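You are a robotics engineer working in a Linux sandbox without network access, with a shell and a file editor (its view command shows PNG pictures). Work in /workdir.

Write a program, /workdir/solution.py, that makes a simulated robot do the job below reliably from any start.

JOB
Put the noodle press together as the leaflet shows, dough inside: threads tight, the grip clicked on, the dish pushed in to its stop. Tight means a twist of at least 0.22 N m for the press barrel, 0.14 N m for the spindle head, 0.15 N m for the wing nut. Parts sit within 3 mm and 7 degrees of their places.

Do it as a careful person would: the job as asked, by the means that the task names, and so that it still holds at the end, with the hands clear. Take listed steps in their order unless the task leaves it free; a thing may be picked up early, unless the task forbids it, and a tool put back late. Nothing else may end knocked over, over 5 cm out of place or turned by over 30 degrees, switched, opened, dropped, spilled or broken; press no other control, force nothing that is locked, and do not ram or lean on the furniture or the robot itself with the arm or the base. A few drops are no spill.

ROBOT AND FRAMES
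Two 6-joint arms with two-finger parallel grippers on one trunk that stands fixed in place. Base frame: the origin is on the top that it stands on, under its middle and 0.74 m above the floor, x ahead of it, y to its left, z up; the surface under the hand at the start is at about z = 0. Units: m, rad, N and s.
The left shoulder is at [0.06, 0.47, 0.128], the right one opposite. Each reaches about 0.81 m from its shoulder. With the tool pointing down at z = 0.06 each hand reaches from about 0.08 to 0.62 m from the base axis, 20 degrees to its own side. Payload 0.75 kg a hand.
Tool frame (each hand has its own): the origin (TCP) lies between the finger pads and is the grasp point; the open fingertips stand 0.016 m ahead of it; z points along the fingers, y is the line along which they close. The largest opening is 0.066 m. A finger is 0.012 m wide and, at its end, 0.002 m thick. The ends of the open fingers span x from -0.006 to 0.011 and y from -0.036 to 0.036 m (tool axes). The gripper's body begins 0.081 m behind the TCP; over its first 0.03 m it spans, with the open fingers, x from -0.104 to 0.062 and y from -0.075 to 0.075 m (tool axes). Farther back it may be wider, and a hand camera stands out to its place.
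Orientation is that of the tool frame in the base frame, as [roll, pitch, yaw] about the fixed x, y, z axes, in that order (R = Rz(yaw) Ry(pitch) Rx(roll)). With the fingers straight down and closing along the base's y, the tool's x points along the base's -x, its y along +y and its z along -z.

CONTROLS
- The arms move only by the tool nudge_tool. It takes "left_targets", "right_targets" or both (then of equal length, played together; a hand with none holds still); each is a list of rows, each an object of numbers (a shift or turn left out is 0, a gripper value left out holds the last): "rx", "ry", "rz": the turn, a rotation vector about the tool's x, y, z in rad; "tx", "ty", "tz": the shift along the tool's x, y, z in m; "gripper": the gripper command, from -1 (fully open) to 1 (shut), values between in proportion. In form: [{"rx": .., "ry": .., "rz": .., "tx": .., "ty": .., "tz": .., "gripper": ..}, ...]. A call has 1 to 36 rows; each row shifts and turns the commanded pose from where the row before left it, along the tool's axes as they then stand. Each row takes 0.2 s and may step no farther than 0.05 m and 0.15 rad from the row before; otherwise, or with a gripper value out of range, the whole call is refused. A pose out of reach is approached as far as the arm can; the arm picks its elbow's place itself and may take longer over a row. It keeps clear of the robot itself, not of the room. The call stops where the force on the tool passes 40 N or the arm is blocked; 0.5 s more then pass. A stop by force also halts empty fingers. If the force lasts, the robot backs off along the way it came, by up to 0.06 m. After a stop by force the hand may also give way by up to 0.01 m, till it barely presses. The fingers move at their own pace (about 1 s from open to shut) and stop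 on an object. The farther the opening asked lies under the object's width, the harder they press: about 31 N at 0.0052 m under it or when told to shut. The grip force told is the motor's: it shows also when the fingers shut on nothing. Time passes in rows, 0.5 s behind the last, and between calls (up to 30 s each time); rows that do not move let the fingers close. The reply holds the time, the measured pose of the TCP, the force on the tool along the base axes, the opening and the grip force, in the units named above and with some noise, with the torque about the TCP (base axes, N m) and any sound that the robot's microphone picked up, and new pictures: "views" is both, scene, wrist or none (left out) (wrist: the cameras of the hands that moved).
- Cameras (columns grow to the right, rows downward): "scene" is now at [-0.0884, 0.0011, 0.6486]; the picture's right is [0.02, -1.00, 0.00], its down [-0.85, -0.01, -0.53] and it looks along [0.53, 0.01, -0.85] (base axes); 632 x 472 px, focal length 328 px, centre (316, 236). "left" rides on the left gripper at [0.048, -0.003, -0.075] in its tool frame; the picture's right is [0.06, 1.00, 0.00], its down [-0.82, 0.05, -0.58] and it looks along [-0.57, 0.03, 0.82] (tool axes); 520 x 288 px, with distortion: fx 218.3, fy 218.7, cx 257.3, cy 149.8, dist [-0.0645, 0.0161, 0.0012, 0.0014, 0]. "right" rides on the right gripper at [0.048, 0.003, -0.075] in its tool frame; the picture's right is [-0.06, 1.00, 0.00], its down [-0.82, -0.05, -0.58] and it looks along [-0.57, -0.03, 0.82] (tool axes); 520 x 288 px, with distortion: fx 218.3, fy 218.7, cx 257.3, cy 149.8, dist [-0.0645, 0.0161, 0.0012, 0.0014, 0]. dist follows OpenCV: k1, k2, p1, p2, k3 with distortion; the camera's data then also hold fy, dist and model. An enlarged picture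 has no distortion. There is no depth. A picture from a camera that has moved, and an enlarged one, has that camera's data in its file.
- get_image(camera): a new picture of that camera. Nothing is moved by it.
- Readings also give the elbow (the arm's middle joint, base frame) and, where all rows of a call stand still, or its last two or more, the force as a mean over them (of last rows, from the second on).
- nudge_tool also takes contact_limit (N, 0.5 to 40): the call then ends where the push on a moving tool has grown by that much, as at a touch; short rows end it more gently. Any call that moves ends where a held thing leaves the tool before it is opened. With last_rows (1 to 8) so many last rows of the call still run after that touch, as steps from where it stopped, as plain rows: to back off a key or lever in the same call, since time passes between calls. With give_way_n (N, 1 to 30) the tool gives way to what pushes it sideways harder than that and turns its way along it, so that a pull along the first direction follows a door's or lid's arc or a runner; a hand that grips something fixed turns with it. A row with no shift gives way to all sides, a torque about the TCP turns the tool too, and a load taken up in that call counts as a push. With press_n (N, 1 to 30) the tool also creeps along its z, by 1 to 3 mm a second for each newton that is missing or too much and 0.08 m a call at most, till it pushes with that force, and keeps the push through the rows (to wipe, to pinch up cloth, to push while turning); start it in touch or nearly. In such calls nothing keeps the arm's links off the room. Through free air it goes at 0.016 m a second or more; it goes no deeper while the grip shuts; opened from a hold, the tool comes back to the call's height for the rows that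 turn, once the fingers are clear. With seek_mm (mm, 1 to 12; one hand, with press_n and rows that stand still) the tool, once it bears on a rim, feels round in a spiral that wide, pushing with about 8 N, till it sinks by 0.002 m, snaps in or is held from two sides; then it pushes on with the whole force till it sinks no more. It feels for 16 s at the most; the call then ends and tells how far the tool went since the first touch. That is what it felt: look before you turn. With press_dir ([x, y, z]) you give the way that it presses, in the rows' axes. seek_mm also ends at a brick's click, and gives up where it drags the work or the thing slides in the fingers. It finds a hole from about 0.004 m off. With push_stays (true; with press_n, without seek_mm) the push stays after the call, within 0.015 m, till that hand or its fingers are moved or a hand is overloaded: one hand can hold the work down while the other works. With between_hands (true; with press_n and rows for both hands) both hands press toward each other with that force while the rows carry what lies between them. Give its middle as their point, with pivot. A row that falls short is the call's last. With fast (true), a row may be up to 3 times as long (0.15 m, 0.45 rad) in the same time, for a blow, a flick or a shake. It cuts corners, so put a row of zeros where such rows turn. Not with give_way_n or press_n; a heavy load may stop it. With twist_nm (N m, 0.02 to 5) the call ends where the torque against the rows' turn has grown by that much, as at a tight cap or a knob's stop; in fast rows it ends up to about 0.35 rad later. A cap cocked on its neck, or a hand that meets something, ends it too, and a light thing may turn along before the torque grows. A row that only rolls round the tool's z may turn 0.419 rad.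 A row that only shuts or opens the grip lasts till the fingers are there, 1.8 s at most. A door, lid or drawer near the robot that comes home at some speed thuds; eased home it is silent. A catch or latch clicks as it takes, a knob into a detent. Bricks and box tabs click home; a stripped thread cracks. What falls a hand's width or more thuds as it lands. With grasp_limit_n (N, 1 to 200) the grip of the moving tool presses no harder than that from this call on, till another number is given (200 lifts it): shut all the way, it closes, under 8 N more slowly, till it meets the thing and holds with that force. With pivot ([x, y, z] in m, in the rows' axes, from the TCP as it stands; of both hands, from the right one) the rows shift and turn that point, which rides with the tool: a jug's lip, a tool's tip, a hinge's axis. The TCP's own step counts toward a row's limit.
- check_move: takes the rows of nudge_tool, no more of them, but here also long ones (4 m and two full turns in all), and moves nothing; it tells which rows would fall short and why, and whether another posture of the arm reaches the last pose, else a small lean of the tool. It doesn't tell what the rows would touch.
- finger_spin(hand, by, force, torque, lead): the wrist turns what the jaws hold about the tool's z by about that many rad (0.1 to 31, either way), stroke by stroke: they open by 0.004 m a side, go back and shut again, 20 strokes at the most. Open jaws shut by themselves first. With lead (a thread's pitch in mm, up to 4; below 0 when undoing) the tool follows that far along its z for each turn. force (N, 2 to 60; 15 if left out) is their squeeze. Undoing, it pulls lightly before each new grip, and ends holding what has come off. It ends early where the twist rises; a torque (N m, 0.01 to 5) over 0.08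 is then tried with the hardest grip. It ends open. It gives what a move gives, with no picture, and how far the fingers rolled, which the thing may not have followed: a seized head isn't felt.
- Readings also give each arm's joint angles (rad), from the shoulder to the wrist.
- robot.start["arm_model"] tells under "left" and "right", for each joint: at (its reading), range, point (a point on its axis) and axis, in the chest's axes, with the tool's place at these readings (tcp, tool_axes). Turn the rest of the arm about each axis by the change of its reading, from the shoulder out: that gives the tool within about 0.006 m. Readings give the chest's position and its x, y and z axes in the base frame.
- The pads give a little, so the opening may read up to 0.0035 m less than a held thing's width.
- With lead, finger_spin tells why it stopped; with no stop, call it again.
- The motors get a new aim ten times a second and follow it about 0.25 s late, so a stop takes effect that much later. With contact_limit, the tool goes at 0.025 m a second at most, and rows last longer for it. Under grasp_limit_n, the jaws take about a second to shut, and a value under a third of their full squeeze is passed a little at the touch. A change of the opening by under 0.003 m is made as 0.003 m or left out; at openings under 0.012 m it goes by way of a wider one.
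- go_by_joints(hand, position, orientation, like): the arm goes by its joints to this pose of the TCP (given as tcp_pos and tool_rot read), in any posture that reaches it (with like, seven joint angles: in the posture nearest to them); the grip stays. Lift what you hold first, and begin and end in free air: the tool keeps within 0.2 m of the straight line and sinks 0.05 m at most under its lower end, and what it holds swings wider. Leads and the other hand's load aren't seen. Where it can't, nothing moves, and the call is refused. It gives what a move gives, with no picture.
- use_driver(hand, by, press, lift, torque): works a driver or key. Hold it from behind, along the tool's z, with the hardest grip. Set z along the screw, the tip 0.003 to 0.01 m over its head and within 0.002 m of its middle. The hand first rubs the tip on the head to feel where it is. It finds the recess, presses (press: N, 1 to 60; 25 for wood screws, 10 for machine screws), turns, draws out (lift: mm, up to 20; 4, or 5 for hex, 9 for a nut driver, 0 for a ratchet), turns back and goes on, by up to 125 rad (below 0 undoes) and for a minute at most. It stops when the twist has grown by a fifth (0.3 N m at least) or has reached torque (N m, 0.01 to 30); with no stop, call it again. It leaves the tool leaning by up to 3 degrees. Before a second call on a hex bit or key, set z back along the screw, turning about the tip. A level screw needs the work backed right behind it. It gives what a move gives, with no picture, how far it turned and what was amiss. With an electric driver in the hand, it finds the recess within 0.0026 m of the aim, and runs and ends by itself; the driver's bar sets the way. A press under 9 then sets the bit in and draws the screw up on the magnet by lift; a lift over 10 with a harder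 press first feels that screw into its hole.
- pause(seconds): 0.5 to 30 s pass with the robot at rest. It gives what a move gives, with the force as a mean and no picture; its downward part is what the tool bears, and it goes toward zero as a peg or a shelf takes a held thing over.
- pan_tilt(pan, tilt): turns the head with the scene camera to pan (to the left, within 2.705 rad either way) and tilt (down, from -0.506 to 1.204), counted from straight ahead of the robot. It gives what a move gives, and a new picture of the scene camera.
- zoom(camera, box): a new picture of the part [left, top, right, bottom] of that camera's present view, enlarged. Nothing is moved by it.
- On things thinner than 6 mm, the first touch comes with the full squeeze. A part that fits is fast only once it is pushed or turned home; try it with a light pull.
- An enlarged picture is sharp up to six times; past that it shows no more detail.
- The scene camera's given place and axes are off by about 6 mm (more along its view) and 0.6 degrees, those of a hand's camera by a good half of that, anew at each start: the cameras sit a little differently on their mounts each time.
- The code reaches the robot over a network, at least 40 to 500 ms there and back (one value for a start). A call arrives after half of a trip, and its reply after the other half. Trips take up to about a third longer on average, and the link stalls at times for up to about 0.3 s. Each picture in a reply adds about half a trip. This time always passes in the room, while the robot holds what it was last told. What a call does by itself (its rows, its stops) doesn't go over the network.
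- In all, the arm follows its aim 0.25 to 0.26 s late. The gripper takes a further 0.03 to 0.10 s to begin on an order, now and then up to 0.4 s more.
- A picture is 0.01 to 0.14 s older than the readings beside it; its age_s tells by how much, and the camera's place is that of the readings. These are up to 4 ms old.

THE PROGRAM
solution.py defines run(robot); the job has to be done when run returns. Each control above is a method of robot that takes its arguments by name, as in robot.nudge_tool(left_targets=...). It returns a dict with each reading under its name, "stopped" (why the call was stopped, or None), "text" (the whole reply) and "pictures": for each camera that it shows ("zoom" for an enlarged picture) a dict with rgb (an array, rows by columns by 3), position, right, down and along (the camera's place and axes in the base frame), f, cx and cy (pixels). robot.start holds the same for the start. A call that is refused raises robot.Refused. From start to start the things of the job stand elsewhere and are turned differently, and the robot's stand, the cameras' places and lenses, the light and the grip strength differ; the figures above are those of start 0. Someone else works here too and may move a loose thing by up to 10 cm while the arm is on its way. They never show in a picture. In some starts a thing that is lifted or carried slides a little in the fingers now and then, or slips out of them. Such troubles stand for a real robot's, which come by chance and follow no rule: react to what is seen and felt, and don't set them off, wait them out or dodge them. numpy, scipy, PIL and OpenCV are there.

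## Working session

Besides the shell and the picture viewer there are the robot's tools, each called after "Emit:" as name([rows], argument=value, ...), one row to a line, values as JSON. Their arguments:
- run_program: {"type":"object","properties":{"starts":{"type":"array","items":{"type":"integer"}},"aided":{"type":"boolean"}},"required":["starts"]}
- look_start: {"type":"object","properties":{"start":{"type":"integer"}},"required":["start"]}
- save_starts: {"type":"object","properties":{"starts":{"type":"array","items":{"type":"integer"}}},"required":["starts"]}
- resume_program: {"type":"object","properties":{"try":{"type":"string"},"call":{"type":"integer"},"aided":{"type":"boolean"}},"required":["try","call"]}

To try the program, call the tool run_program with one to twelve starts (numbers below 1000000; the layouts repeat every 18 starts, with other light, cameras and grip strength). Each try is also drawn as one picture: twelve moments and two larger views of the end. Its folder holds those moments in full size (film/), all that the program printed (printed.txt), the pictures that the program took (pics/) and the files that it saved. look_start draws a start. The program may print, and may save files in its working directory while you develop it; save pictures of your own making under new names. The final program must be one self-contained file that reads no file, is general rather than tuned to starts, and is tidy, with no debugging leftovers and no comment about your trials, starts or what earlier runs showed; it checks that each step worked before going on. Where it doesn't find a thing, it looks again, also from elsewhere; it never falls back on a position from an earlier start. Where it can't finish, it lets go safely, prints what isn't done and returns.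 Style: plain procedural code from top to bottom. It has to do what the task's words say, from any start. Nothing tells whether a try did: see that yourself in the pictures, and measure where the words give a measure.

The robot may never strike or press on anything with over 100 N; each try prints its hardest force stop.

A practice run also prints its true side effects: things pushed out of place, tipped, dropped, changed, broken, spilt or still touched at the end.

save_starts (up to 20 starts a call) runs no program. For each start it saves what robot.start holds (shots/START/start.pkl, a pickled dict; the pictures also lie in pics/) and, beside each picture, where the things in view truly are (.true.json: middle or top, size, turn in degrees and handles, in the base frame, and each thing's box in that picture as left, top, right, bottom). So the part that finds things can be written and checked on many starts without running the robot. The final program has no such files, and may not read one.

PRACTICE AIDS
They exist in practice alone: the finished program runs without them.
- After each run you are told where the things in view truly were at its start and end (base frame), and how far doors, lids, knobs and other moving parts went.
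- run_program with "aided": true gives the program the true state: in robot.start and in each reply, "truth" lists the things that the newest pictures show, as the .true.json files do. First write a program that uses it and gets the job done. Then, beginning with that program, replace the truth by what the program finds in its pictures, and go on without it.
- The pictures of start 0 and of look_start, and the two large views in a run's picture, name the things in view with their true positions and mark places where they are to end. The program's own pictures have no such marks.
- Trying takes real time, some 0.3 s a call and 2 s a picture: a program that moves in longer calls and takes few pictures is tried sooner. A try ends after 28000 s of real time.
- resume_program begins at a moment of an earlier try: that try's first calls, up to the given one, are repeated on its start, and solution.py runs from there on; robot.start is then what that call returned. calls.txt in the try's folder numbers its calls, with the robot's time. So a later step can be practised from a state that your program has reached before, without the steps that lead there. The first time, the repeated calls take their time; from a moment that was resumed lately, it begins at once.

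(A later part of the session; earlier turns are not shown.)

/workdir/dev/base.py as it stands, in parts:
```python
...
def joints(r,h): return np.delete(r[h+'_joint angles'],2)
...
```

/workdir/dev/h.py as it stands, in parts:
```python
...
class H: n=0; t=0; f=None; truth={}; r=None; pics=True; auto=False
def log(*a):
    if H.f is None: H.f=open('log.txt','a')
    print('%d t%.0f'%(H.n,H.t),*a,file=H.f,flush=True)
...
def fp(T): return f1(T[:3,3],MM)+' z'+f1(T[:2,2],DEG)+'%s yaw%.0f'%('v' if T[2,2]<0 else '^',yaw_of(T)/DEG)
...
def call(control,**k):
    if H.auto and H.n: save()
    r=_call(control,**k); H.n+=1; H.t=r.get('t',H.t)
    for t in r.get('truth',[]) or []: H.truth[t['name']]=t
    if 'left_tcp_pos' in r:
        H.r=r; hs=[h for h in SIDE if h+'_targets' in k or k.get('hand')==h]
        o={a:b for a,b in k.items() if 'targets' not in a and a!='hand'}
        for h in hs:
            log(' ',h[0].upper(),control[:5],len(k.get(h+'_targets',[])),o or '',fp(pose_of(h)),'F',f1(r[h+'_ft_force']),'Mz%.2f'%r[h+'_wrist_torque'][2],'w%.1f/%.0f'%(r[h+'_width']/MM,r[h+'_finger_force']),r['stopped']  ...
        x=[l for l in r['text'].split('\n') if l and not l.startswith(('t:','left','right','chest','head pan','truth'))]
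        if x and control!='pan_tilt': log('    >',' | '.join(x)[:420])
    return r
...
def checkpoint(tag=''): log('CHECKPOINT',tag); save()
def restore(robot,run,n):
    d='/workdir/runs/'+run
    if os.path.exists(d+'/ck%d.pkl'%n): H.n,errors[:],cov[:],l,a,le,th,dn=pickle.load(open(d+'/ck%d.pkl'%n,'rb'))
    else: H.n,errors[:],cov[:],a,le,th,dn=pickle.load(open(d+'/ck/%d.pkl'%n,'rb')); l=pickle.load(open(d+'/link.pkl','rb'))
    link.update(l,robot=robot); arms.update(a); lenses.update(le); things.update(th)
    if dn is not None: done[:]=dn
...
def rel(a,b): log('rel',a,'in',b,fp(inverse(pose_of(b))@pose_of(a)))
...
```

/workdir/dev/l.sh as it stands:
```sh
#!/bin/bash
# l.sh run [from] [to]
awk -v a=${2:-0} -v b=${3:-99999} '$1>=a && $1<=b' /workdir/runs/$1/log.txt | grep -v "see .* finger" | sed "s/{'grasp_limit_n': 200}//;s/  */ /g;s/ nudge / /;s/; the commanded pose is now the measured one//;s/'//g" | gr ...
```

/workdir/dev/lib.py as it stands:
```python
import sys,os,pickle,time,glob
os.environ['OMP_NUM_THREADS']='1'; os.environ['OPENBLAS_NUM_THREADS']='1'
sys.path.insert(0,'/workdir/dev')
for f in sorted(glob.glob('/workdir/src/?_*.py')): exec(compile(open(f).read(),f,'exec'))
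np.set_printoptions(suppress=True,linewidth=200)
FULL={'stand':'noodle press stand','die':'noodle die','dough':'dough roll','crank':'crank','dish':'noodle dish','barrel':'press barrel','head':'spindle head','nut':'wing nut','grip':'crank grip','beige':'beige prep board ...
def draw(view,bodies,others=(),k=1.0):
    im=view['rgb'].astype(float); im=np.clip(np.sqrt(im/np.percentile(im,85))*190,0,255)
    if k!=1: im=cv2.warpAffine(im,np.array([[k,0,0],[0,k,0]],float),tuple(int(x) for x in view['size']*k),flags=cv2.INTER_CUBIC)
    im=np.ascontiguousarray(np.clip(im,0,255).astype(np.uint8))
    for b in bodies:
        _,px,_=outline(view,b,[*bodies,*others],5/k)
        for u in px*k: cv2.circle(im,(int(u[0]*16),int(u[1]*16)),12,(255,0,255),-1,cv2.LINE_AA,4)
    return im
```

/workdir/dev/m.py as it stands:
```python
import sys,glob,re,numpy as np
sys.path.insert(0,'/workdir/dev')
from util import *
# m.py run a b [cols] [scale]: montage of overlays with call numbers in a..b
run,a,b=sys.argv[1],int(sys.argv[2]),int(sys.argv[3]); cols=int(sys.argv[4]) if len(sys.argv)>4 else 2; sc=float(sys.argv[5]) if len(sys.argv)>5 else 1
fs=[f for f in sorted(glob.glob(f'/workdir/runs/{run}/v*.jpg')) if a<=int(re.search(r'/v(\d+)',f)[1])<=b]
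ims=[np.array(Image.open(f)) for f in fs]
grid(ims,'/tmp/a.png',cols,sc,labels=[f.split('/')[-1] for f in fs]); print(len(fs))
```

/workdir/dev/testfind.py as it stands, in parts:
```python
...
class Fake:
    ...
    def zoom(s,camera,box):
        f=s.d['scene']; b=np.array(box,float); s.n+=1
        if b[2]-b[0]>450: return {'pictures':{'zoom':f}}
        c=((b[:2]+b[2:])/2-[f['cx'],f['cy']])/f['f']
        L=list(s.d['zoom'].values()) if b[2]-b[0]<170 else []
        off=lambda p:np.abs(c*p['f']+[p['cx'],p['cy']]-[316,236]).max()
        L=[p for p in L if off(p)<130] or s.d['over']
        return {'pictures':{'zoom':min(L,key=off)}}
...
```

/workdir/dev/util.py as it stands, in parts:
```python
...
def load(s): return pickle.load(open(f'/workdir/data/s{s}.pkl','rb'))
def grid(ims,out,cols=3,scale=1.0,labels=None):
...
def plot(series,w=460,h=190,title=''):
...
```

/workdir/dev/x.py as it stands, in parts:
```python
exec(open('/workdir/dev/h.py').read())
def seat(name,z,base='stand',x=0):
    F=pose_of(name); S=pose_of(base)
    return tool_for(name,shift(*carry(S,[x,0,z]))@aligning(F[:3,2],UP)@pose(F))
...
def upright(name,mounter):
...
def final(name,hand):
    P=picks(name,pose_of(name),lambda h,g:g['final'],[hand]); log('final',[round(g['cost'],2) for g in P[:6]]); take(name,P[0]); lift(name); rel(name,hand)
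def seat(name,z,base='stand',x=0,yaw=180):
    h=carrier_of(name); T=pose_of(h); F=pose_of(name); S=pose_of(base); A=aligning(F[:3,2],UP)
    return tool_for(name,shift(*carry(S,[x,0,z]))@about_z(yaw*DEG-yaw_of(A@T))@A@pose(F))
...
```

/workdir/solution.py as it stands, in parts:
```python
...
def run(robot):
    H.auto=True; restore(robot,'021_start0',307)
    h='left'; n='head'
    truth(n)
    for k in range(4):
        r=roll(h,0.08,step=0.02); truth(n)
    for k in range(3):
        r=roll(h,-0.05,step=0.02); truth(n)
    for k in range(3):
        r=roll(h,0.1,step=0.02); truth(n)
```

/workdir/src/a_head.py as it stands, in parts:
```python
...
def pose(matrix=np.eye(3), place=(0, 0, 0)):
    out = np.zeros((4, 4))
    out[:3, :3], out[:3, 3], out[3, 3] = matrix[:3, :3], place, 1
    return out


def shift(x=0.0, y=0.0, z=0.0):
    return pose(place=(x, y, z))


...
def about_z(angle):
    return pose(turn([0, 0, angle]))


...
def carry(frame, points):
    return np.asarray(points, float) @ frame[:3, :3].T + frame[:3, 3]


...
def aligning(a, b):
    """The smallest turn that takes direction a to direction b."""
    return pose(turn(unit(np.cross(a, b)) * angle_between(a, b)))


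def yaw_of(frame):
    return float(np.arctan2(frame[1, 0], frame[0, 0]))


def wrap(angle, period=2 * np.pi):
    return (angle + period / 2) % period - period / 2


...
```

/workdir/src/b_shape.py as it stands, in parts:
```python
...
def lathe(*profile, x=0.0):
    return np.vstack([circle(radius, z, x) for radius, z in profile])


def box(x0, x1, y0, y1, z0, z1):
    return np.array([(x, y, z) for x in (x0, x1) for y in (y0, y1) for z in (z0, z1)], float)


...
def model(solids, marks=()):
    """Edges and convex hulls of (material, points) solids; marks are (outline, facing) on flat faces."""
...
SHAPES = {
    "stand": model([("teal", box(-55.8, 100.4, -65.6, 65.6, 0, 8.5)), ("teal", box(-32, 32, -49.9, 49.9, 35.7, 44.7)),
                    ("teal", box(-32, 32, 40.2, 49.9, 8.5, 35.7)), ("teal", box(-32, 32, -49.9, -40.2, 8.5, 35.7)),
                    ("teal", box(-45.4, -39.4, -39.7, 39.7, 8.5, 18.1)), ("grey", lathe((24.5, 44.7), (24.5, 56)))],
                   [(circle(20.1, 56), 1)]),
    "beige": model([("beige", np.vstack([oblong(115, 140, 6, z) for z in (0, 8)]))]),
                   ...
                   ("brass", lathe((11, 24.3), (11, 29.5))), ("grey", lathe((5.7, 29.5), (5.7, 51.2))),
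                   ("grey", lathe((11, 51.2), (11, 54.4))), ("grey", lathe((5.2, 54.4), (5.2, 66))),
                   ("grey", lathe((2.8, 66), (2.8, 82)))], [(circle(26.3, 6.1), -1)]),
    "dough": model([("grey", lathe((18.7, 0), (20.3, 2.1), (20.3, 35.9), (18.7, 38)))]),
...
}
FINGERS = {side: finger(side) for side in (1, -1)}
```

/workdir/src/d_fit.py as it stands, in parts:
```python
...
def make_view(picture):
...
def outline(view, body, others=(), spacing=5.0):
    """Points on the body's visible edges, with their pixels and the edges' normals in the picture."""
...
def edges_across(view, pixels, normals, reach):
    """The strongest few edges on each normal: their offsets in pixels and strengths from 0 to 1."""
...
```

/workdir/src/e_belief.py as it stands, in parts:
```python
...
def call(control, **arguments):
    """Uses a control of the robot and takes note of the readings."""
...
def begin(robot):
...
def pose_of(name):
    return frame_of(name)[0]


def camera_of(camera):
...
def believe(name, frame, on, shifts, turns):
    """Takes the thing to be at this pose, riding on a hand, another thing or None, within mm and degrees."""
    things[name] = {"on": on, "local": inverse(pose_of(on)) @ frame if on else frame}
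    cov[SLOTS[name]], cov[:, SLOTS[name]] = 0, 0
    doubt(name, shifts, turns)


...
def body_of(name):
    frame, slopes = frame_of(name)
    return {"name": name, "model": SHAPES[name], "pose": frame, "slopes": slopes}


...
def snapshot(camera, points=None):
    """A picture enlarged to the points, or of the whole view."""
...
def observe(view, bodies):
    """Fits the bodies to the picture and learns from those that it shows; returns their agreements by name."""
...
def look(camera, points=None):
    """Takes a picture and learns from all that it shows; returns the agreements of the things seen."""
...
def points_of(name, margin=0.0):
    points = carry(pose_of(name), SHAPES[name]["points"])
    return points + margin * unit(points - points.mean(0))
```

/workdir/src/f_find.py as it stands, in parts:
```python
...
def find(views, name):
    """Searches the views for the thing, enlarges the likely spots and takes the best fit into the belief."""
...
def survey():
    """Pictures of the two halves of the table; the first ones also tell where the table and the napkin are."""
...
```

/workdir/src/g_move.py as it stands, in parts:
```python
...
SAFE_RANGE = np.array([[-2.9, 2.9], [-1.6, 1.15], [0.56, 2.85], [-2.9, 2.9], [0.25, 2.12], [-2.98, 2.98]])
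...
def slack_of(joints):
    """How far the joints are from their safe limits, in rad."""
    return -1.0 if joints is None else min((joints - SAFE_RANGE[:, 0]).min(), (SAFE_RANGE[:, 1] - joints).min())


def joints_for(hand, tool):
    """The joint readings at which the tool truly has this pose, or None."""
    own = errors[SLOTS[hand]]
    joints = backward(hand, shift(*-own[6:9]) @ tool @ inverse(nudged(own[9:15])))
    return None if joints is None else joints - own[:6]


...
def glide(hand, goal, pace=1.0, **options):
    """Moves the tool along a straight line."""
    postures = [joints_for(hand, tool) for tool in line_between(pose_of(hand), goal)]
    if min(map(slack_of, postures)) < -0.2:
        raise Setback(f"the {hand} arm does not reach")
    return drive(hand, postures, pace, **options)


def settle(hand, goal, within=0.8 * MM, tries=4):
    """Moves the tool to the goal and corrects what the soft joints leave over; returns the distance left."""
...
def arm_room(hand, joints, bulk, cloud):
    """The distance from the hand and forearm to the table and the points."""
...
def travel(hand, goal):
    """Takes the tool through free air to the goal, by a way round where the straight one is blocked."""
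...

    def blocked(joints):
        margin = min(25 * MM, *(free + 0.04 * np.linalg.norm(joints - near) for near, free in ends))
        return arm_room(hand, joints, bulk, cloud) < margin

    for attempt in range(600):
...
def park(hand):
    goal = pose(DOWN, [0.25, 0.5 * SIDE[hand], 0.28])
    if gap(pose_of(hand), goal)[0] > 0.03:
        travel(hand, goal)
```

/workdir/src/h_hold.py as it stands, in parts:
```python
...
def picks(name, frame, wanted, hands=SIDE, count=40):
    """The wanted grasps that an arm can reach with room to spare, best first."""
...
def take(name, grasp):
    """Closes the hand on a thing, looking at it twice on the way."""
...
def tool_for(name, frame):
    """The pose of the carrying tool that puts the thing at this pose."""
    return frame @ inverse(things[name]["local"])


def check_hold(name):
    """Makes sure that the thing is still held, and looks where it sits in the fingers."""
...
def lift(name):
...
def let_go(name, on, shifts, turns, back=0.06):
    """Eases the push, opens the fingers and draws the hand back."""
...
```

```bash
cd /workdir; cat > dev/replay.py <<'E'
exec(open('/workdir/dev/x.py').read())
import json
H.f=sys.stdout; H.pics=False
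def picture(f):
    j=json.load(open(f[:-4]+'.json')); j['rgb']=np.array(Image.open(f).convert('RGB')); return j
def view_from(f,camera):
    v=make_view(picture(f)); v['camera']=camera; v['pose']=camera_of(camera)[0]; return v
E
cat > /tmp/t.py <<'E'
exec(open('/workdir/dev/replay.py').read())
from util import *
fs=sorted(glob.glob('/workdir/runs/021_start0/pics/*zoom.png'))[-6:]
ims=[]
for n,f in zip((310,313,316),fs[1::2]):
    restore(None,'021_start0',n); v=view_from(f,'left')
    observe(v,[body_of('head')]); v['pose']=camera_of('left')[0]
    F=pose_of('head'); F=pose(aligning(UP,F[:3,2]),F[:3,3])
    ser=[]
    for half,top,c in ((3.8,66,(255,0,0)),(4.0,66,(0,160,0)),(4.2,66,(0,0,255)),(4,65,(0,0,0)),(4,67,(200,200,0))):
        SQ=model([("grey",box(-half,half,-half,half,54.4,top))]); stud={'model':model([("grey",lathe((3,66),(3,82)))]),'pose':F}
        sc=[]
        for y in np.arange(0,90,1.5):
            _,px,nr=outline(v,{'model':SQ,'pose':F@about_z(y*DEG)},[stud],3.0)
            o,s=edges_across(v,px,nr,4); sc.append((np.sqrt(s)*np.exp(-0.5*(o/1.8)**2)).max(1).mean())
        ser.append((np.arange(0,90,1.5),np.array(sc),c,2)); print(half,top,np.argmax(sc)*1.5,'%.2f'%max(sc))
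        if half==4 and top==66: ims.append(draw(v,[{'model':SQ,'pose':F@about_z(np.argmax(sc)*1.5*DEG)}],[stud]))
    ims.append(plot(ser,520,288))
print(yaw_of(pose_of('stand'))/DEG)
grid(ims,'/tmp/a.png',2)
E
python /tmp/t.py | tr '\n' ';'
```

```text
310 t0     see left NONE cam 0.0/0.00;3.8 66 13.5 0.30;4.0 66 15.0 0.30;4.2 66 4.5 0.23;4 65 15.0 0.29;4 67 15.0 0.39;313 t0     see left head 0.46/0.6 cam 0.4/0.06;3.8 66 15.0 0.52;4.0 66 15.0 0.58;4.2 66 12.0 0.43;4 65 15.0 0.50;4 67 15.0 0.58;316 t0     see left head 0.48/0.7 cam 0.6/0.09;3.8 66 9.0 0.44;4.0 66 15.0 0.50;4.2 66 15.0 0.39;4 65 15.0 0.44;4 67 15.0 0.53;-164.10036471873096;
```

View /tmp/a.png

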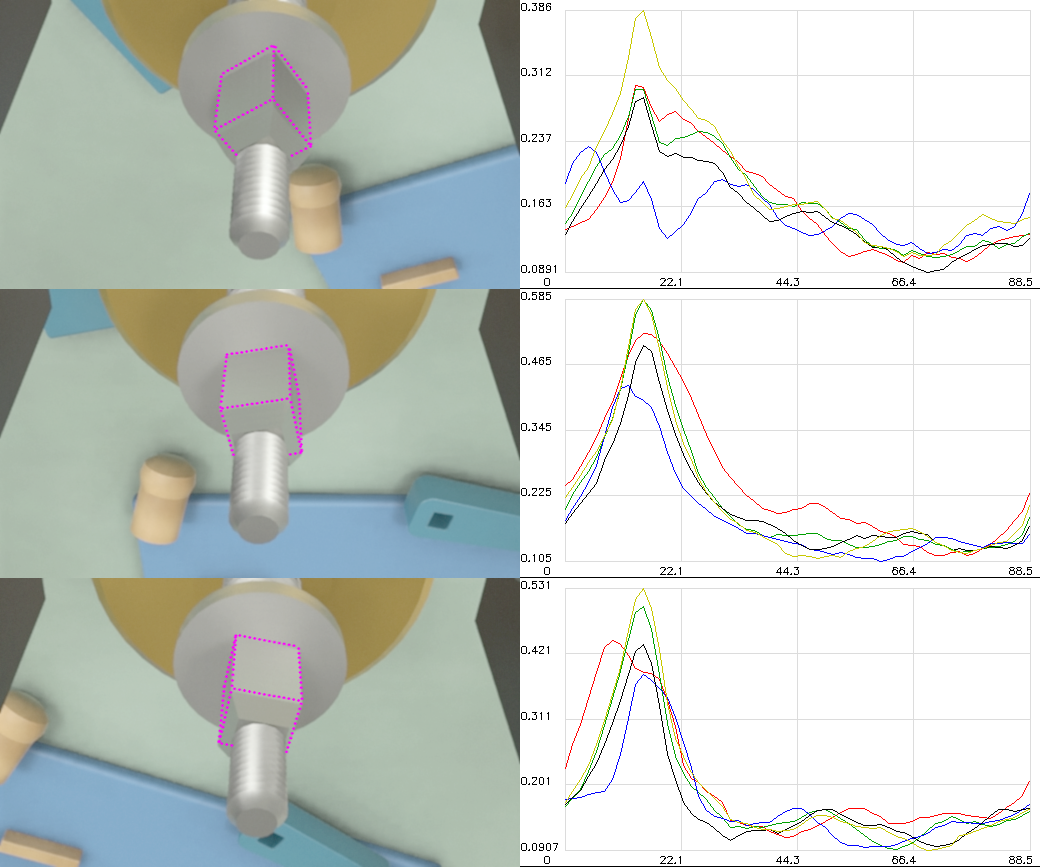

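```bash
cd /workdir; python - <<'E'
s=open('src/b_shape.py').read()
s=s.replace('''("grey", lathe((5.2, 54.4), (5.2, 66))),
                   ("grey", lathe((2.8, 66), (2.8, 82)))]''','''("grey", lathe((5, 54.4), (5, 66.5))),
                   ("grey", lathe((2.95, 66.5), (2.95, 80.6), (2, 82)))]''')
s=s.replace('FINGERS = {','SQUARE = model([("grey", box(-4, 4, -4, 4, 54.4, 66.6))])\nFINGERS = {')
open('src/b_shape.py','w').write(s)
E
cat >> dev/x.py <<'E'
def retreat(hand,far):
    for back in np.arange(far,0.004,-0.005):
        goal=pose_of(hand)@shift(z=-back)
        if slack_of(joints_for(hand,goal))>-0.1:
            glide(hand,goal); return
def square_scores(hand):
    look(hand,points_of('head',0.02))
    view=snapshot(hand,carry(pose_of('head'),[[0,0,0.045],[0,0,0.08]])); F=pose_of('head'); F=pose(aligning(UP,F[:3,2]),F[:3,3])
    stud={'model':{**SHAPES['head'],'hulls':SHAPES['head']['hulls'][-1:]},'pose':F}; sc=[]
    for y in range(90):
        _,px,nr=outline(view,{'model':SQUARE,'pose':F@about_z(y*DEG)},[stud],3.0)
        o,s=edges_across(view,px,nr,4); sc.append((np.sqrt(s)*np.exp(-0.5*(o/1.8)**2)).max(1).mean())
    log('square',np.argmax(sc),max(sc)); return np.array(sc)
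def resync(h):
    r=call('go_by_joints',hand=h,position=list(H.r[h+'_tcp_pos']),orientation=list(H.r[h+'_tool_rot'])); arms[h]['aim']=arms[h]['joints']; return r
E
cat > solution.py <<'E'
exec(open('/workdir/dev/x.py').read())
def run(robot):
    H.auto=True; restore(robot,'021_start0',316); H.n=317
    h='left'; y=np.argmax(square_scores(h))*DEG
    believe('head',pose(about_z(y),pose_of('head')[:3,3]),'stand',[.2,.2,.3],[.2,.2,2])
    retreat(h,0.06); park(h); look('scene',points_of('stand',0.08)); rel('head','stand')
    n='crank'; h='right'
    P=picks(n,pose_of(n),lambda h,g:g['final'],[h]); log([(round(g['cost'],2),fp(g['pose'])) for g in P])
    g=min(P,key=lambda g:g['pose'][0,0]); take(n,g); lift(n); rel(n,h); checkpoint('held')
    k=min(range(4),key=lambda k:abs(wrap(yaw_of(tool_for(n,pose_of('head')@about_z(k*np.pi/2)))-np.pi)))
    at=lambda z:tool_for(n,pose_of('head')@about_z(k*np.pi/2)@shift(z=z*MM))
    travel(h,at(97)); check_hold(n)
    for z in (90,85):
        settle(h,at(z)); look(h,points_of(n,0.03)); look('scene',points_of(n,0.03)); rel(n,'head')
    checkpoint('above')
    for z in (78,72,66,60,54,50):
        glide(h,at(z),touching=True); rel(n,'head')
    look(h,points_of(n,0.03)); look('scene',points_of(n,0.03)); rel(n,'head'); checkpoint('on')
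E
```

```text
(no output)
```

Emit:
resume_program(try="021_start0", call=317)

```text
start 0: the program ran to its end; ended at 553 s after 40 calls; force stops 0; side effects: press crank is still touched; picture: runs/023_start0/film.png
truly, at the start (base frame, m): noodle press stand middle [0.419, -0.041, 0.028], turned -96.0 degrees; noodle die middle [0.396, 0.175, 0.013], turned 13.0 degrees; dough roll middle [0.338, 0.42, 0.027], turned 34.0 degrees; crank middle [0.376, -0.182, 0.025], turned -9.0 degrees; noodle dish middle [0.542, -0.417, 0.01], turned 153.0 degrees; press barrel middle [0.342, 0.291, 0.046], turned 86.0 degrees; spindle head middle [0.434, 0.331, 0.037], turned 147.0 degrees; wing nut middle [0.574, -0.302, 0.009], turned -91.0 degrees; crank grip middle [0.23, -0.18, 0.015], turned 140.0 degrees; beige prep board middle [0.402, 0.286, 0.004], turned -94.0 degrees; blue prep board middle [0.339, -0.323, 0.008], turned -86.0 degrees; noodle press leaflet middle [0.639, -0.028, 0.133], turned -90.0 degrees
truly, at the end (base frame, m): noodle press stand middle [0.243, -0.026, 0.028], turned -74.0 degrees; crank middle [0.291, -0.013, 0.174], turned 14.0 degrees; noodle dish middle [0.542, -0.417, 0.01], turned 153.0 degrees; press barrel middle [0.265, -0.02, 0.082], turned 71.0 degrees; spindle head middle [0.265, -0.02, 0.143], turned 104.0 degrees; crank grip middle [0.23, -0.18, 0.015], turned 140.0 degrees; blue prep board middle [0.339, -0.323, 0.008], turned -86.0 degrees; noodle press leaflet middle [0.639, -0.028, 0.133], turned -90.0 degrees; beige prep board middle [0.402, 0.286, 0.004], turned -94.0 degrees
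```

```bash
cd /workdir; W=170 dev/l.sh 023_start0; python dev/m.py 023_start0 318 390 4 0.55
```

```text
318 t0 see left blue 0.74/0.3 head 0.61/0.2 barrel 0.73/0.2 crank 0.64/0.2 grip 0.74/0.3 nut 0.48/0.1 stand 0.73/0.1 cam 0.1/0.02
319 t0 square 14 0.54158807
320 t499 L 9 [258.1 -21.9 204.8] z[-0.3 0.6]v yaw114 F [-6.6 18.6 -6.8] Mz-0.07 w65.9/0 
321 t506 L 36 [163.5 441.9 471.4] z[29.7 -8.3]v yaw155 F [1.0 -0.2 7.2] Mz0.19 w65.9/0 
322 t506 see scene beige 0.74/0.5 blue 0.69/0.4 head 0.81/0.4 barrel 0.77/0.2 crank 0.76/0.1 grip 0.77/0.3 stand 0.64/0.2 cam 0.1/0.01
322 t506 rel head in stand [0.2 0.6 103.7] z[0.1 0.1]^ yaw178
322 t506 [(np.float64(0.01), [3.0 0.0 18.5] z[0.0 0.0]v yaw180), (np.float64(0.03), [1.0 0.0 18.5] z[-0.0 0.0]v yaw-0)]
323 t508 R 1 [247.1 -500.5 274.5] z[0.3 1.6]v yaw-180 F [-1.5 0.3 -1.5] Mz-0.02 w42.9/0 
324 t512 R 17 [344.8 -176.8 96.1] z[0.1 -0.2]v yaw172 F [-6.9 -7.1 0.0] Mz0.04 w42.9/0 
325 t512 see right blue 0.73/0.5 crank 0.83/0.3 cam 0.4/0.06
326 t514 R 7 [344.4 -177.8 54.5] z[-0.1 -0.5]v yaw171 F [0.8 1.4 3.1] Mz-0.09 w42.9/0 
327 t514 see right blue 0.63/0.4 crank 0.78/0.3 cam 0.4/0.06
328 t516 R 6 [346.8 -179.9 26.8] z[0.1 -1.1]v yaw171 F [0.4 2.2 3.4] Mz0.05 w42.9/0 
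329 t517 R 4 [346.1 -179.4 26.1] z[0.2 -0.5]v yaw171 F [8.2 7.8 -2.9] Mz0.05 w42.9/0 
330 t519 R 4 [345.2 -181.6 26.0] z[0.2 -1.0]v yaw172 F [2.7 3.1 -3.9] Mz-0.06 w42.9/0 
331 t520 R 4 [345.9 -179.6 29.2] z[0.2 -0.4]v yaw171 F [-0.7 -1.5 -4.5] Mz0.04 w42.9/0 
332 t522 R 4 [346.5 -180.3 26.6] z[0.4 -0.6]v yaw171 F [1.3 1.3 4.0] Mz0.04 w42.9/0 
333 t523 R 1 [346.2 -180.6 25.4] z[0.4 -0.6]v yaw171 F [2.1 1.9 5.4] Mz0.05 w21.5/31 
334 t525 R 7 [345.8 -180.9 57.8] z[0.2 -0.6]v yaw171 F [0.0 -0.6 -7.2] Mz-0.09 w21.5/31 
335 t525 see right crank 0.78/0.3 cam 0.0/0.00
335 t525 see right blue 0.56/0.2 cam 0.1/0.08
335 t525 rel crank in right [3.5 -0.0 16.6] z[-0.3 -0.3]v yaw179
335 t525 CHECKPOINT held
336 t530 R 23 [262.3 -19.3 214.3] z[0.4 -0.9]v yaw-167 F [2.4 3.0 3.3] Mz0.10 w21.5/31 
337 t530 see right crank 0.83/1.5 cam 0.0/0.00
337 t530 see right beige 0.83/1.1 blue 0.87/0.6 head 0.76/1.0 barrel 0.87/0.9 stand 0.71/0.8 cam 1.0/0.10
338 t532 R 4 [263.0 -20.4 206.8] z[3.2 -0.1]v yaw-167 F [8.2 17.2 4.4] Mz0.06 w21.5/31 
339 t534 R 4 [261.8 -20.2 209.2] z[3.1 -0.1]v yaw-167 F [0.9 0.5 -5.2] Mz0.09 w21.5/31 
340 t535 R 4 [260.8 -19.5 209.1] z[3.2 0.1]v yaw-167 F [2.1 4.8 -1.7] Mz-0.01 w21.5/31 
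341 t537 R 4 [261.1 -19.0 207.7] z[3.3 0.3]v yaw-166 F [3.7 11.9 2.4] Mz-0.09 w21.5/31 
342 t537 see right crank 0.84/0.1 cam 0.0/0.00
342 t537 see right beige 0.88/0.4 blue 0.89/0.7 dish 0.51/1.3 head 0.76/0.2 barrel 0.78/0.1 stand 0.61/0.1 cam 0.5/0.13
343 t537 see scene NONE cam 0.0/0.00
343 t537 see scene beige 0.72/0.3 head 0.77/0.3 stand 0.60/0.2 cam 0.1/0.01
343 t537 rel crank in head [-1.2 0.7 86.9] z[-0.0 0.3]^ yaw-0
344 t539 R 4 [262.9 -19.3 206.7] z[3.0 0.4]v yaw-166 F [5.1 14.0 4.0] Mz-0.15 w21.5/31 
345 t540 R 4 [262.9 -19.1 203.0] z[3.1 0.4]v yaw-166 F [6.8 17.0 4.9] Mz-0.16 w21.5/31 
346 t542 R 4 [263.7 -19.7 203.9] z[3.3 0.1]v yaw-166 F [0.2 -0.8 -6.1] Mz0.12 w21.5/31 
347 t543 R 4 [261.7 -19.3 202.8] z[2.8 0.3]v yaw-166 F [7.8 17.3 4.3] Mz0.05 w21.5/31 
348 t543 see right crank 0.84/0.0 cam 0.0/0.00
348 t543 see right beige 0.86/0.3 blue 0.88/0.5 dish 0.45/0.8 head 0.75/0.4 barrel 0.78/0.4 stand 0.61/0.4 cam 0.3/0.06
349 t543 see scene NONE cam 0.0/0.00
349 t543 see scene head 0.78/0.1 stand 0.63/0.1 cam 0.0/0.00
349 t543 rel crank in head [-0.9 -0.1 81.9] z[0.4 0.1]^ yaw-0
349 t543 CHECKPOINT above
350 t545 R 4 [262.9 -20.1 196.3] z[3.1 0.0]v yaw-166 F [6.4 12.7 2.4] Mz0.08 w21.5/31 
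350 t545 rel crank in head [0.6 -1.0 75.8] z[0.1 0.3]^ yaw-0
351 t546 R 4 [261.4 -19.3 190.7] z[2.8 0.4]v yaw-166 F [5.1 10.2 1.4] Mz0.06 w21.5/31 
351 t546 rel crank in head [-0.7 0.2 70.2] z[0.3 -0.1]^ yaw-0
352 t548 R 4 [262.0 -19.3 185.6] z[3.3 0.6]v yaw-166 F [6.9 16.8 3.9] Mz0.07 w21.5/31 
352 t548 rel crank in head [-0.0 0.1 65.1] z[-0.2 -0.2]^ yaw0
353 t549 R 4 [262.4 -19.0 177.1] z[3.3 0.4]v yaw-166 F [1.1 3.0 3.6] Mz0.02 w21.5/31 
353 t549 rel crank in head [0.4 0.3 56.6] z[-0.2 0.0]^ yaw0
354 t550 R 4 [261.9 -18.7 175.6] z[3.1 0.5]v yaw-166 F [5.7 13.8 3.8] Mz-0.04 w21.5/31 
354 t550 rel crank in head [-0.1 0.7 55.1] z[0.0 -0.1]^ yaw0
355 t552 R 4 [261.9 -19.0 175.7] z[3.5 1.3]v yaw-166 F [5.2 13.5 7.0] Mz0.09 w21.5/30 
355 t552 rel crank in head [0.0 0.7 55.2] z[-0.6 -0.8]^ yaw-0
356 t552 see right crank 0.80/0.0 cam 0.0/0.00
356 t552 see right beige 0.77/0.8 blue 0.82/0.4 head 0.80/0.2 barrel 0.77/0.2 stand 0.62/0.3 cam 0.3/0.12
357 t552 see scene NONE cam 0.0/0.00
357 t552 see scene head 0.82/0.1 barrel 0.81/0.1 stand 0.63/0.1 cam 0.0/0.00
357 t552 rel crank in head [-0.2 0.5 55.0] z[-0.4 -0.6]^ yaw-0
357 t552 CHECKPOINT on

12
```

View /tmp/a.png

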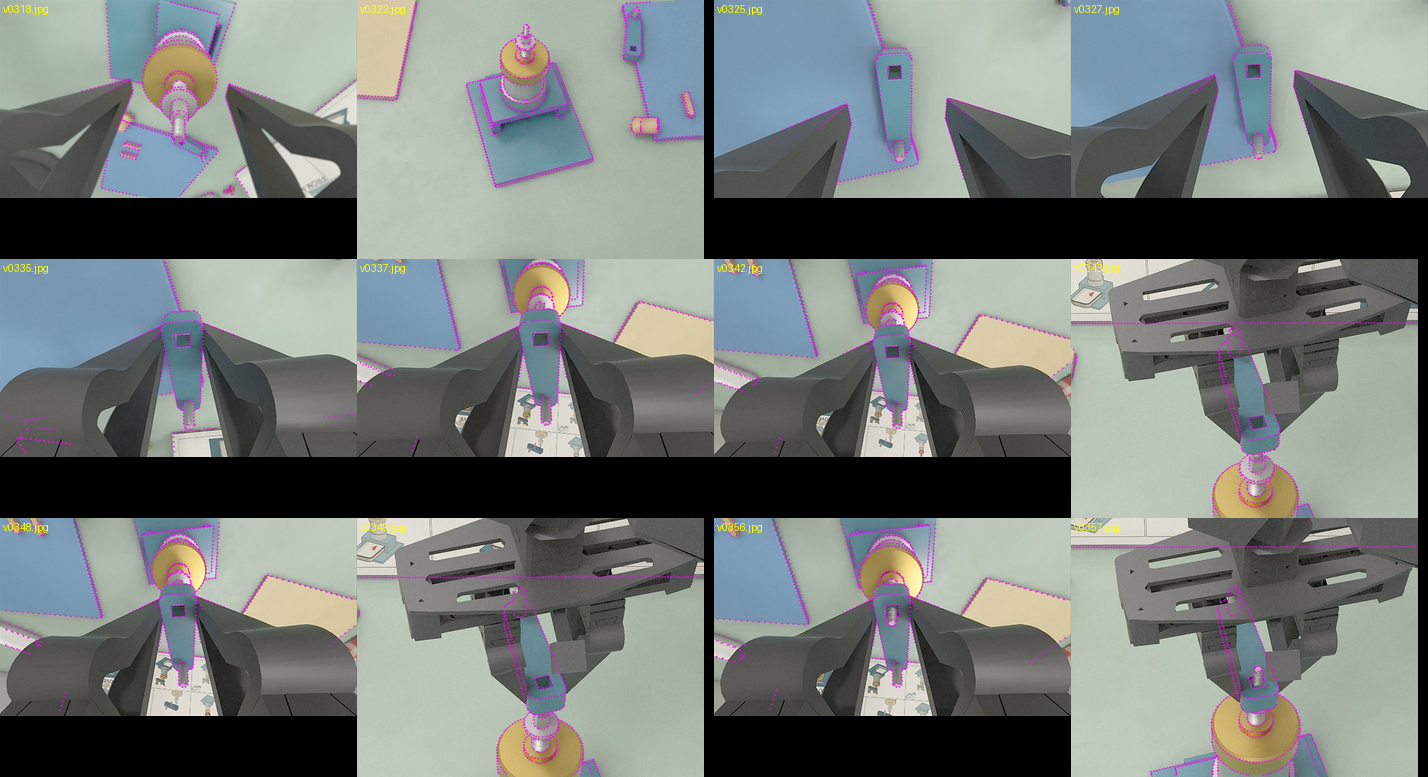

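```bash
cd /workdir; grep -E "^32[01] " runs/023_start0/log.txt | cut -c1-400; grep -E "^32[012] " runs/023_start0/calls.txt | cut -c1-200; cat > /tmp/t.py <<'E'
exec(open('/workdir/dev/replay.py').read())
for n in (319,320,321):
    restore(None,'023_start0',n); print(n,arms['left']['joints'].round(2),arms['left']['aim'].round(2))
restore(None,'023_start0',320)
def drive(h,way,*a,**k): print(np.round(way,2)); return {'stopped':None}
park('left')
E
python /tmp/t.py
```

```text
320 t499   L nudge 9  [258.1 -21.9 204.8] z[-0.3 0.6]v yaw114 F [-6.6 18.6 -6.8] Mz-0.07 w65.9/0 
321 t506   L nudge 36  [163.5 441.9 471.4] z[29.7 -8.3]v yaw155 F [1.0 -0.2 7.2] Mz0.19 w65.9/0 
320 499.2 s nudge_tool
321 505.9 s nudge_tool
322 506.0 s zoom
319 [ 1.18  0.67  0.81 -0.    1.65  0.03] [ 1.18  0.68  0.82 -0.    1.64  0.03]
320 [ 1.18  0.78  0.44 -0.01  1.91  0.03] [ 1.18  0.78  0.45 -0.    1.91  0.03]
321 [-0.04 -0.75  1.34  0.18  1.98 -0.33] [-0.05 -0.74  1.35  0.18  1.98 -0.32]
[[ 1.11  0.63  0.57  0.21  2.    0.23]
 [ 0.35  0.08  1.49  0.11  1.82  0.09]
 [-0.15 -0.53  1.9  -0.01  1.75 -0.15]]
```

```bash
cd /workdir; cp solution.py /tmp/sol_crank.py; cat > solution.py <<'E'
def run(robot):
    print([l for l in robot.start['text'].split('\n') if not l.startswith(('right','chest'))], robot.start['stopped'], [k for k in robot.start if not k.startswith(('left','right'))])
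E
```

```text
(no output)
```

Emit:
resume_program(try="023_start0", call=321)

```text
start 0: the program ran to its end; ended at 506 s after 0 calls; force stops 0; side effects: none; picture: runs/024_start0/film.png
truly, at the start (base frame, m): noodle press stand middle [0.419, -0.041, 0.028], turned -96.0 degrees; noodle die middle [0.396, 0.175, 0.013], turned 13.0 degrees; dough roll middle [0.338, 0.42, 0.027], turned 34.0 degrees; crank middle [0.376, -0.182, 0.025], turned -9.0 degrees; noodle dish middle [0.542, -0.417, 0.01], turned 153.0 degrees; press barrel middle [0.342, 0.291, 0.046], turned 86.0 degrees; spindle head middle [0.434, 0.331, 0.037], turned 147.0 degrees; wing nut middle [0.574, -0.302, 0.009], turned -91.0 degrees; crank grip middle [0.23, -0.18, 0.015], turned 140.0 degrees; beige prep board middle [0.402, 0.286, 0.004], turned -94.0 degrees; blue prep board middle [0.339, -0.323, 0.008], turned -86.0 degrees; noodle press leaflet middle [0.639, -0.028, 0.133], turned -90.0 degrees
truly, at the end (base frame, m): noodle press stand middle [0.243, -0.026, 0.028], turned -74.0 degrees; crank middle [0.376, -0.182, 0.025], turned -9.0 degrees; noodle dish middle [0.542, -0.417, 0.01], turned 153.0 degrees; press barrel middle [0.265, -0.02, 0.082], turned 71.0 degrees; spindle head middle [0.265, -0.02, 0.143], turned 104.0 degrees; wing nut middle [0.574, -0.302, 0.009], turned -91.0 degrees; crank grip middle [0.23, -0.18, 0.015], turned 140.0 degrees; blue prep board middle [0.339, -0.323, 0.008], turned -86.0 degrees
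['t: 505.9', 'left_tcp_pos: [0.1724, 0.4421, 0.471]', 'left_tool_rot: [3.044, 0.581, 2.707]', 'left_ft_force: [1.1, -0.3, 7.6]', 'left_wrist_torque: [-0.02, -0.09, 0.22]', 'left_width: 0.0659', 'left_finger_force: 0.1', 'left_joint angles: [-0.03, -0.752, 0.0, 1.34, 0.171, 1.979, -0.321]', 'left_elbow: [-0.101, 0.4651, 0.3879]', "left hand out of reach, approached as far as the arm can: row 25 (row 25: the arm can't take that pose from this posture; short by 0.014 m and 0.035 rad)", "left joints allow a turn about the tool's z of: [2.618, -3.84]", 'head pan, tilt: [0.0, 1.051]'] None ['stopped', 'text', 't', 'chest position', 'chest axes', 'head pan, tilt', 'pictures', 'arm_model']
```

```bash
cd /workdir; python - <<'E'
s=open('src/g_move.py').read()
s=s.replace('''    """How far the joints are from their safe limits, in rad."""
    return -1.0 if joints is None else min((joints - SAFE_RANGE[:, 0]).min(), (SAFE_RANGE[:, 1] - joints).min())
''','''    """How far the joints are from their safe limits, and the wrist from the waist's axis, in rad."""
    if joints is None:
        return -1.0
    outward = UPPER_ARM * np.sin(joints[1] + CRANKED) + FOREARM * np.sin(joints[1] + joints[2])
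    return min((joints - SAFE_RANGE[:, 0]).min(), (SAFE_RANGE[:, 1] - joints).min(), 6 * (outward - 0.1))
''')
s=s.replace('''        return arm_room(hand, joints, bulk, cloud) < margin
''','''        return slack_of(joints) < least or arm_room(hand, joints, bulk, cloud) < margin
''')
s=s.replace('''
    def blocked(joints):''','''    least = min(slack_of(start), slack_of(end), 0) - 0.01

    def blocked(joints):''')
open('src/g_move.py','w').write(s)
s=open('dev/h.py').read()
s=s.replace("if l and not l.startswith(('t:','left','right','chest','head pan','truth'))","if l and not l.startswith(('t:','left_','right_','left joints','right joints','chest','head pan','truth'))")
open('dev/h.py','w').write(s)
E
cat > solution.py <<'E'
exec(open('/workdir/dev/x.py').read())
def run(robot):
    H.auto=True; restore(robot,'023_start0',357)
    h='right'; let_go('crank','head',0.5,1,0.045); believe('crank',pose_of('head')@shift(z=0.0544),'head',0.4,[.5,.5,3]); look(h,points_of('crank',0.03)); rel('crank','head')
    resync(h); park('left')
    n='nut'; upright(n,h); checkpoint('upright'); final(n,h); checkpoint('held')
    at=lambda z:seat(n,z*MM,'head')
    travel(h,at(97)); check_hold(n)
    for z in (90,86):
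        settle(h,at(z)); look(h,points_of(n,0.03)); rel(n,'head')
    checkpoint('above')
    for z in (80,76,72):
        glide(h,at(z),touching=True); rel(n,'head')
    look(h,points_of(n,0.03)); look('scene',points_of(n,0.03)); rel(n,'head'); checkpoint('on')
E
```

```text
(no output)
```

Emit:
resume_program(try="023_start0", call=357)

```text
start 0: the program crashed; ended at 561 s after 6 calls; force stops 0; side effects: none; picture: runs/025_start0/film.png
truly, at the start (base frame, m): noodle press stand middle [0.419, -0.041, 0.028], turned -96.0 degrees; noodle die middle [0.396, 0.175, 0.013], turned 13.0 degrees; dough roll middle [0.338, 0.42, 0.027], turned 34.0 degrees; crank middle [0.376, -0.182, 0.025], turned -9.0 degrees; noodle dish middle [0.542, -0.417, 0.01], turned 153.0 degrees; press barrel middle [0.342, 0.291, 0.046], turned 86.0 degrees; spindle head middle [0.434, 0.331, 0.037], turned 147.0 degrees; wing nut middle [0.574, -0.302, 0.009], turned -91.0 degrees; crank grip middle [0.23, -0.18, 0.015], turned 140.0 degrees; beige prep board middle [0.402, 0.286, 0.004], turned -94.0 degrees; blue prep board middle [0.339, -0.323, 0.008], turned -86.0 degrees; noodle press leaflet middle [0.639, -0.028, 0.133], turned -90.0 degrees
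truly, at the end (base frame, m): noodle press stand middle [0.243, -0.026, 0.028], turned -74.0 degrees; crank middle [0.292, -0.012, 0.173], turned 14.0 degrees; noodle dish middle [0.542, -0.417, 0.01], turned 153.0 degrees; press barrel middle [0.265, -0.02, 0.082], turned 71.0 degrees; spindle head middle [0.265, -0.02, 0.143], turned 104.0 degrees; wing nut middle [0.574, -0.302, 0.009], turned -91.0 degrees; crank grip middle [0.23, -0.18, 0.015], turned 140.0 degrees; napkin middle [0.393, 0.553, 0.019], its own corners [[0.388, 0.567, 0.001], [0.329, 0.482, 0.001], [0.484, 0.516, 0.001], [0.448, 0.68, -0.017]], 23% lying open; blue prep board middle [0.339, -0.323, 0.008], turned -86.0 degrees; beige prep board middle [0.402, 0.286, 0.004], turned -94.0 degrees; noodle press leaflet middle [0.639, -0.028, 0.133], turned -90.0 degrees
Traceback (most recent call last):
  File "solution.py", line 6, in run
    n='nut'; upright(n,h); checkpoint('upright'); final(n,h); checkpoint('held')
             ~~~~~~~^^^^^
  File "<string>", line 28, in upright
UnboundLocalError: cannot access local variable 'F' where it is not associated with a value
```

```bash
cd /workdir; sed -i 's/round(g\[.cost.\],2)/float(round(g["cost"],2))/g' dev/x.py; W=150 dev/l.sh 025_start0 | sed 's/ F \[[^]]*\]//; s/ Mz[-0-9.]*//' | grep -v -E "see .* (blue|beige) [0-9./]* cam"; python dev/m.py 025_start0 318 490 4 0.55
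```

```text
358 t554 R 4 [261.2 -18.9 175.5] z[3.5 1.1]v yaw-166 w21.5/31 
359 t555 R 1 [262.1 -18.9 173.4] z[3.6 1.2]v yaw-166 w39.2/0 
360 t557 R 9 [260.5 -20.0 216.9] z[3.7 1.4]v yaw-166 w39.2/0 
361 t557 see right beige 0.89/0.2 blue 0.85/0.4 head 0.80/0.2 barrel 0.78/0.2 crank 0.69/0.3 stand 0.62/0.2 cam 0.1/0.04
361 t557 rel crank in head [0.1 0.1 54.5] z[0.2 -0.0]^ yaw-0
362 t558 R go_by 0 {position: [0.2732, -0.0186, 0.217], orientation: [-3.086, 0.129, -2.903]} [259.5 -19.6 211.2] z[3.3 0.9]v yaw-166 
363 t561 L 11 [247.4 497.4 283.7] z[1.2 0.2]v yaw179 w65.9/0 
363 t561 picks [] 0.16133251300000007

1
```

View /tmp/a.png

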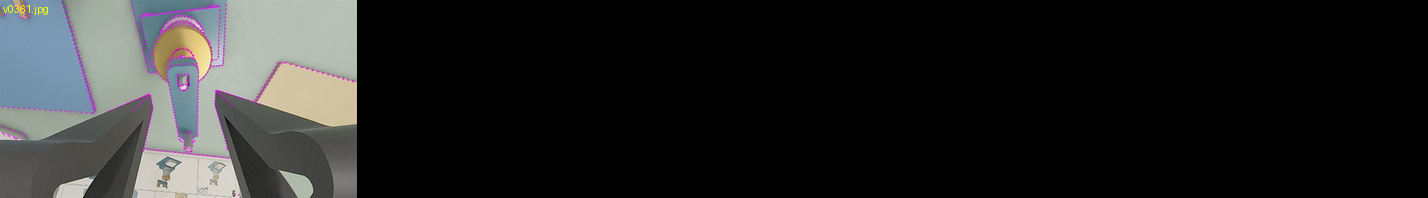

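```bash
cd /workdir; cat > dev/world.py <<'E'
exec(open('/workdir/dev/replay.py').read())
from util import *
poses=pickle.load(open('/workdir/data/poses.pkl','rb')); cams=pickle.load(open('/workdir/data/cams.pkl','rb'))
class Fake:
    def __init__(s,d): s.d=d; s.start={**d['r'],'pictures':{'scene':d['scene'],'left':d['left2'],'right':d['right2']}}; s.n=0
    def zoom(s,camera,box):
        f=s.d['scene']; b=np.array(box,float); s.n+=1
        if b[2]-b[0]>450: return {'pictures':{'zoom':f}}
        c=((b[:2]+b[2:])/2-[f['cx'],f['cy']])/f['f']
        L=list(s.d['zoom'].values()) if b[2]-b[0]<170 else []
        off=lambda p:np.abs(c*p['f']+[p['cx'],p['cy']]-[316,236]).max()
        L=[p for p in L if off(p)<130] or s.d['over']
        return {'pictures':{'zoom':min(L,key=off)}}
def world(s):
    f=f'/workdir/data/world{s}.pkl'
    things.clear(); link.clear(); errors[:]=0; cov[:]=0
    if not os.path.exists(f):
        H.f=open('/dev/null','w'); begin(Fake(load(s))); V=survey()
        for n in SHAPES:
            ok=find(V,n)
            if not ok: print(s,n,'not found')
        pickle.dump((errors,cov,{k:v for k,v in link.items() if k!='robot'},arms,lenses,things),open(f,'wb')); H.f=sys.stdout
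    errors[:],cov[:],l,a,le,th=pickle.load(open(f,'rb')); link.update(l); arms.update(a); lenses.update(le); things.update(th)
E
cat > /tmp/t.py <<'E'
exec(open('/workdir/dev/world.py').read())
for s in map(int,sys.argv[1:]):
    world(s); N=pose_of('nut'); S=pose_of('stand'); D=pose_of('dish'); G=pose_of('grip')
    print(s,'nut',f1(N[:3,3],MM),'roll %.0f pitch %.0f'%(np.arcsin(N[2,0])/DEG,np.arcsin(N[2,2])/DEG),'| stand',f1(S[:2,3],MM),'%.0f'%(yaw_of(S)/DEG),'| dish',f1(D[:2,3],MM),'%.0f'%(yaw_of(D)/DEG),'| grip',f1(G[:2,3],MM),'%.0f'%(np.arccos(G[2,2])/DEG),flush=True)
E
(python /tmp/t.py 0 1 2 3 4 5 6 7 8 > /tmp/o1 &  python /tmp/t.py 9 10 11 12 13 14 15 16 17 > /tmp/o2; wait); cat /tmp/o1 /tmp/o2
```

```text
0 nut [578.4 -303.4 10.3] roll 0 pitch -1 | stand [435.1 -42.9] 174 | dish [535.4 -418.1] 63 | grip [220.0 -196.1] 110
1 nut [347.0 -122.3 16.1] roll 17 pitch 0 | stand [348.1 9.9] -174 | dish [233.3 -418.4] 77 | grip [214.8 -126.1] 113
2 nut [382.5 -149.6 16.2] roll -0 pitch -1 | stand [418.4 32.0] 175 | dish [307.3 -341.4] 107 | grip [188.6 -112.5] 85
3 nut [411.1 -579.0 9.9] roll 0 pitch -0 | stand [407.6 -92.6] -162 | dish [274.3 -361.9] 179 | grip [470.1 -393.2] 87
4 nut [344.2 -294.3 17.1] roll -19 pitch -3 | stand [314.9 -135.5] -147 | dish [246.4 -521.5] 62 | grip [409.2 -469.2] 87
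5 nut [466.2 -425.6 17.8] roll 18 pitch -1 | stand [409.6 -45.2] -24 | dish [283.9 -372.5] 153 | grip [413.4 -209.3] 87
6 nut [234.0 -253.8 6.7] roll 21 pitch 0 | stand [451.2 106.6] -179 | dish [287.0 -369.2] 153 | grip [519.6 -83.6] 86
7 nut [349.5 -83.0 8.6] roll 1 pitch -0 | stand [409.4 27.9] 21 | dish [483.1 -370.9] 105 | grip [488.6 -150.1] 87
8 nut [427.5 -174.1 10.0] roll 0 pitch -0 | stand [327.6 109.8] -114 | dish [260.7 -338.7] 62 | grip [281.7 -107.2] 86
9 nut [185.1 -200.4 8.2] roll -1 pitch 1 | stand [367.0 -28.1] -180 | dish [400.7 -431.5] 50 | grip [346.8 -104.3] 87
10 nut [264.6 -42.2 8.3] roll -1 pitch 0 | stand [473.1 25.6] 176 | dish [291.9 -345.3] 124 | grip [369.2 -156.3] 86
11 nut [175.7 -86.4 7.0] roll -1 pitch 0 | stand [355.2 24.1] -5 | dish [260.9 -328.4] 66 | grip [345.4 -53.7] 87
12 nut [347.0 -281.3 15.9] roll 18 pitch 1 | stand [414.1 -124.6] -9 | dish [419.5 -487.2] 12 | grip [518.6 -268.3] 86
13 nut [182.2 -155.5 8.9] roll -1 pitch 0 | stand [408.3 98.6] 173 | dish [419.4 -281.9] 160 | grip [186.3 -62.6] 87
14 nut [204.0 6.8 8.7] roll 0 pitch 0 | stand [398.1 -36.0] 165 | dish [424.5 -433.7] 169 | grip [180.3 -211.6] 87
15 nut [240.4 -418.7 9.0] roll -0 pitch -0 | stand [452.9 11.3] 164 | dish [436.4 -395.1] 116 | grip [245.3 -241.5] 87
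16 nut [422.8 -179.9 16.2] roll -18 pitch -0 | stand [374.6 83.2] -150 | dish [371.8 -382.8] 160 | grip [243.2 59.2] 87
17 nut [218.6 9.4 7.7] roll -0 pitch 1 | stand [369.3 52.7] -1 | dish [238.5 -356.3] 114 | grip [386.3 -386.2] 87
```

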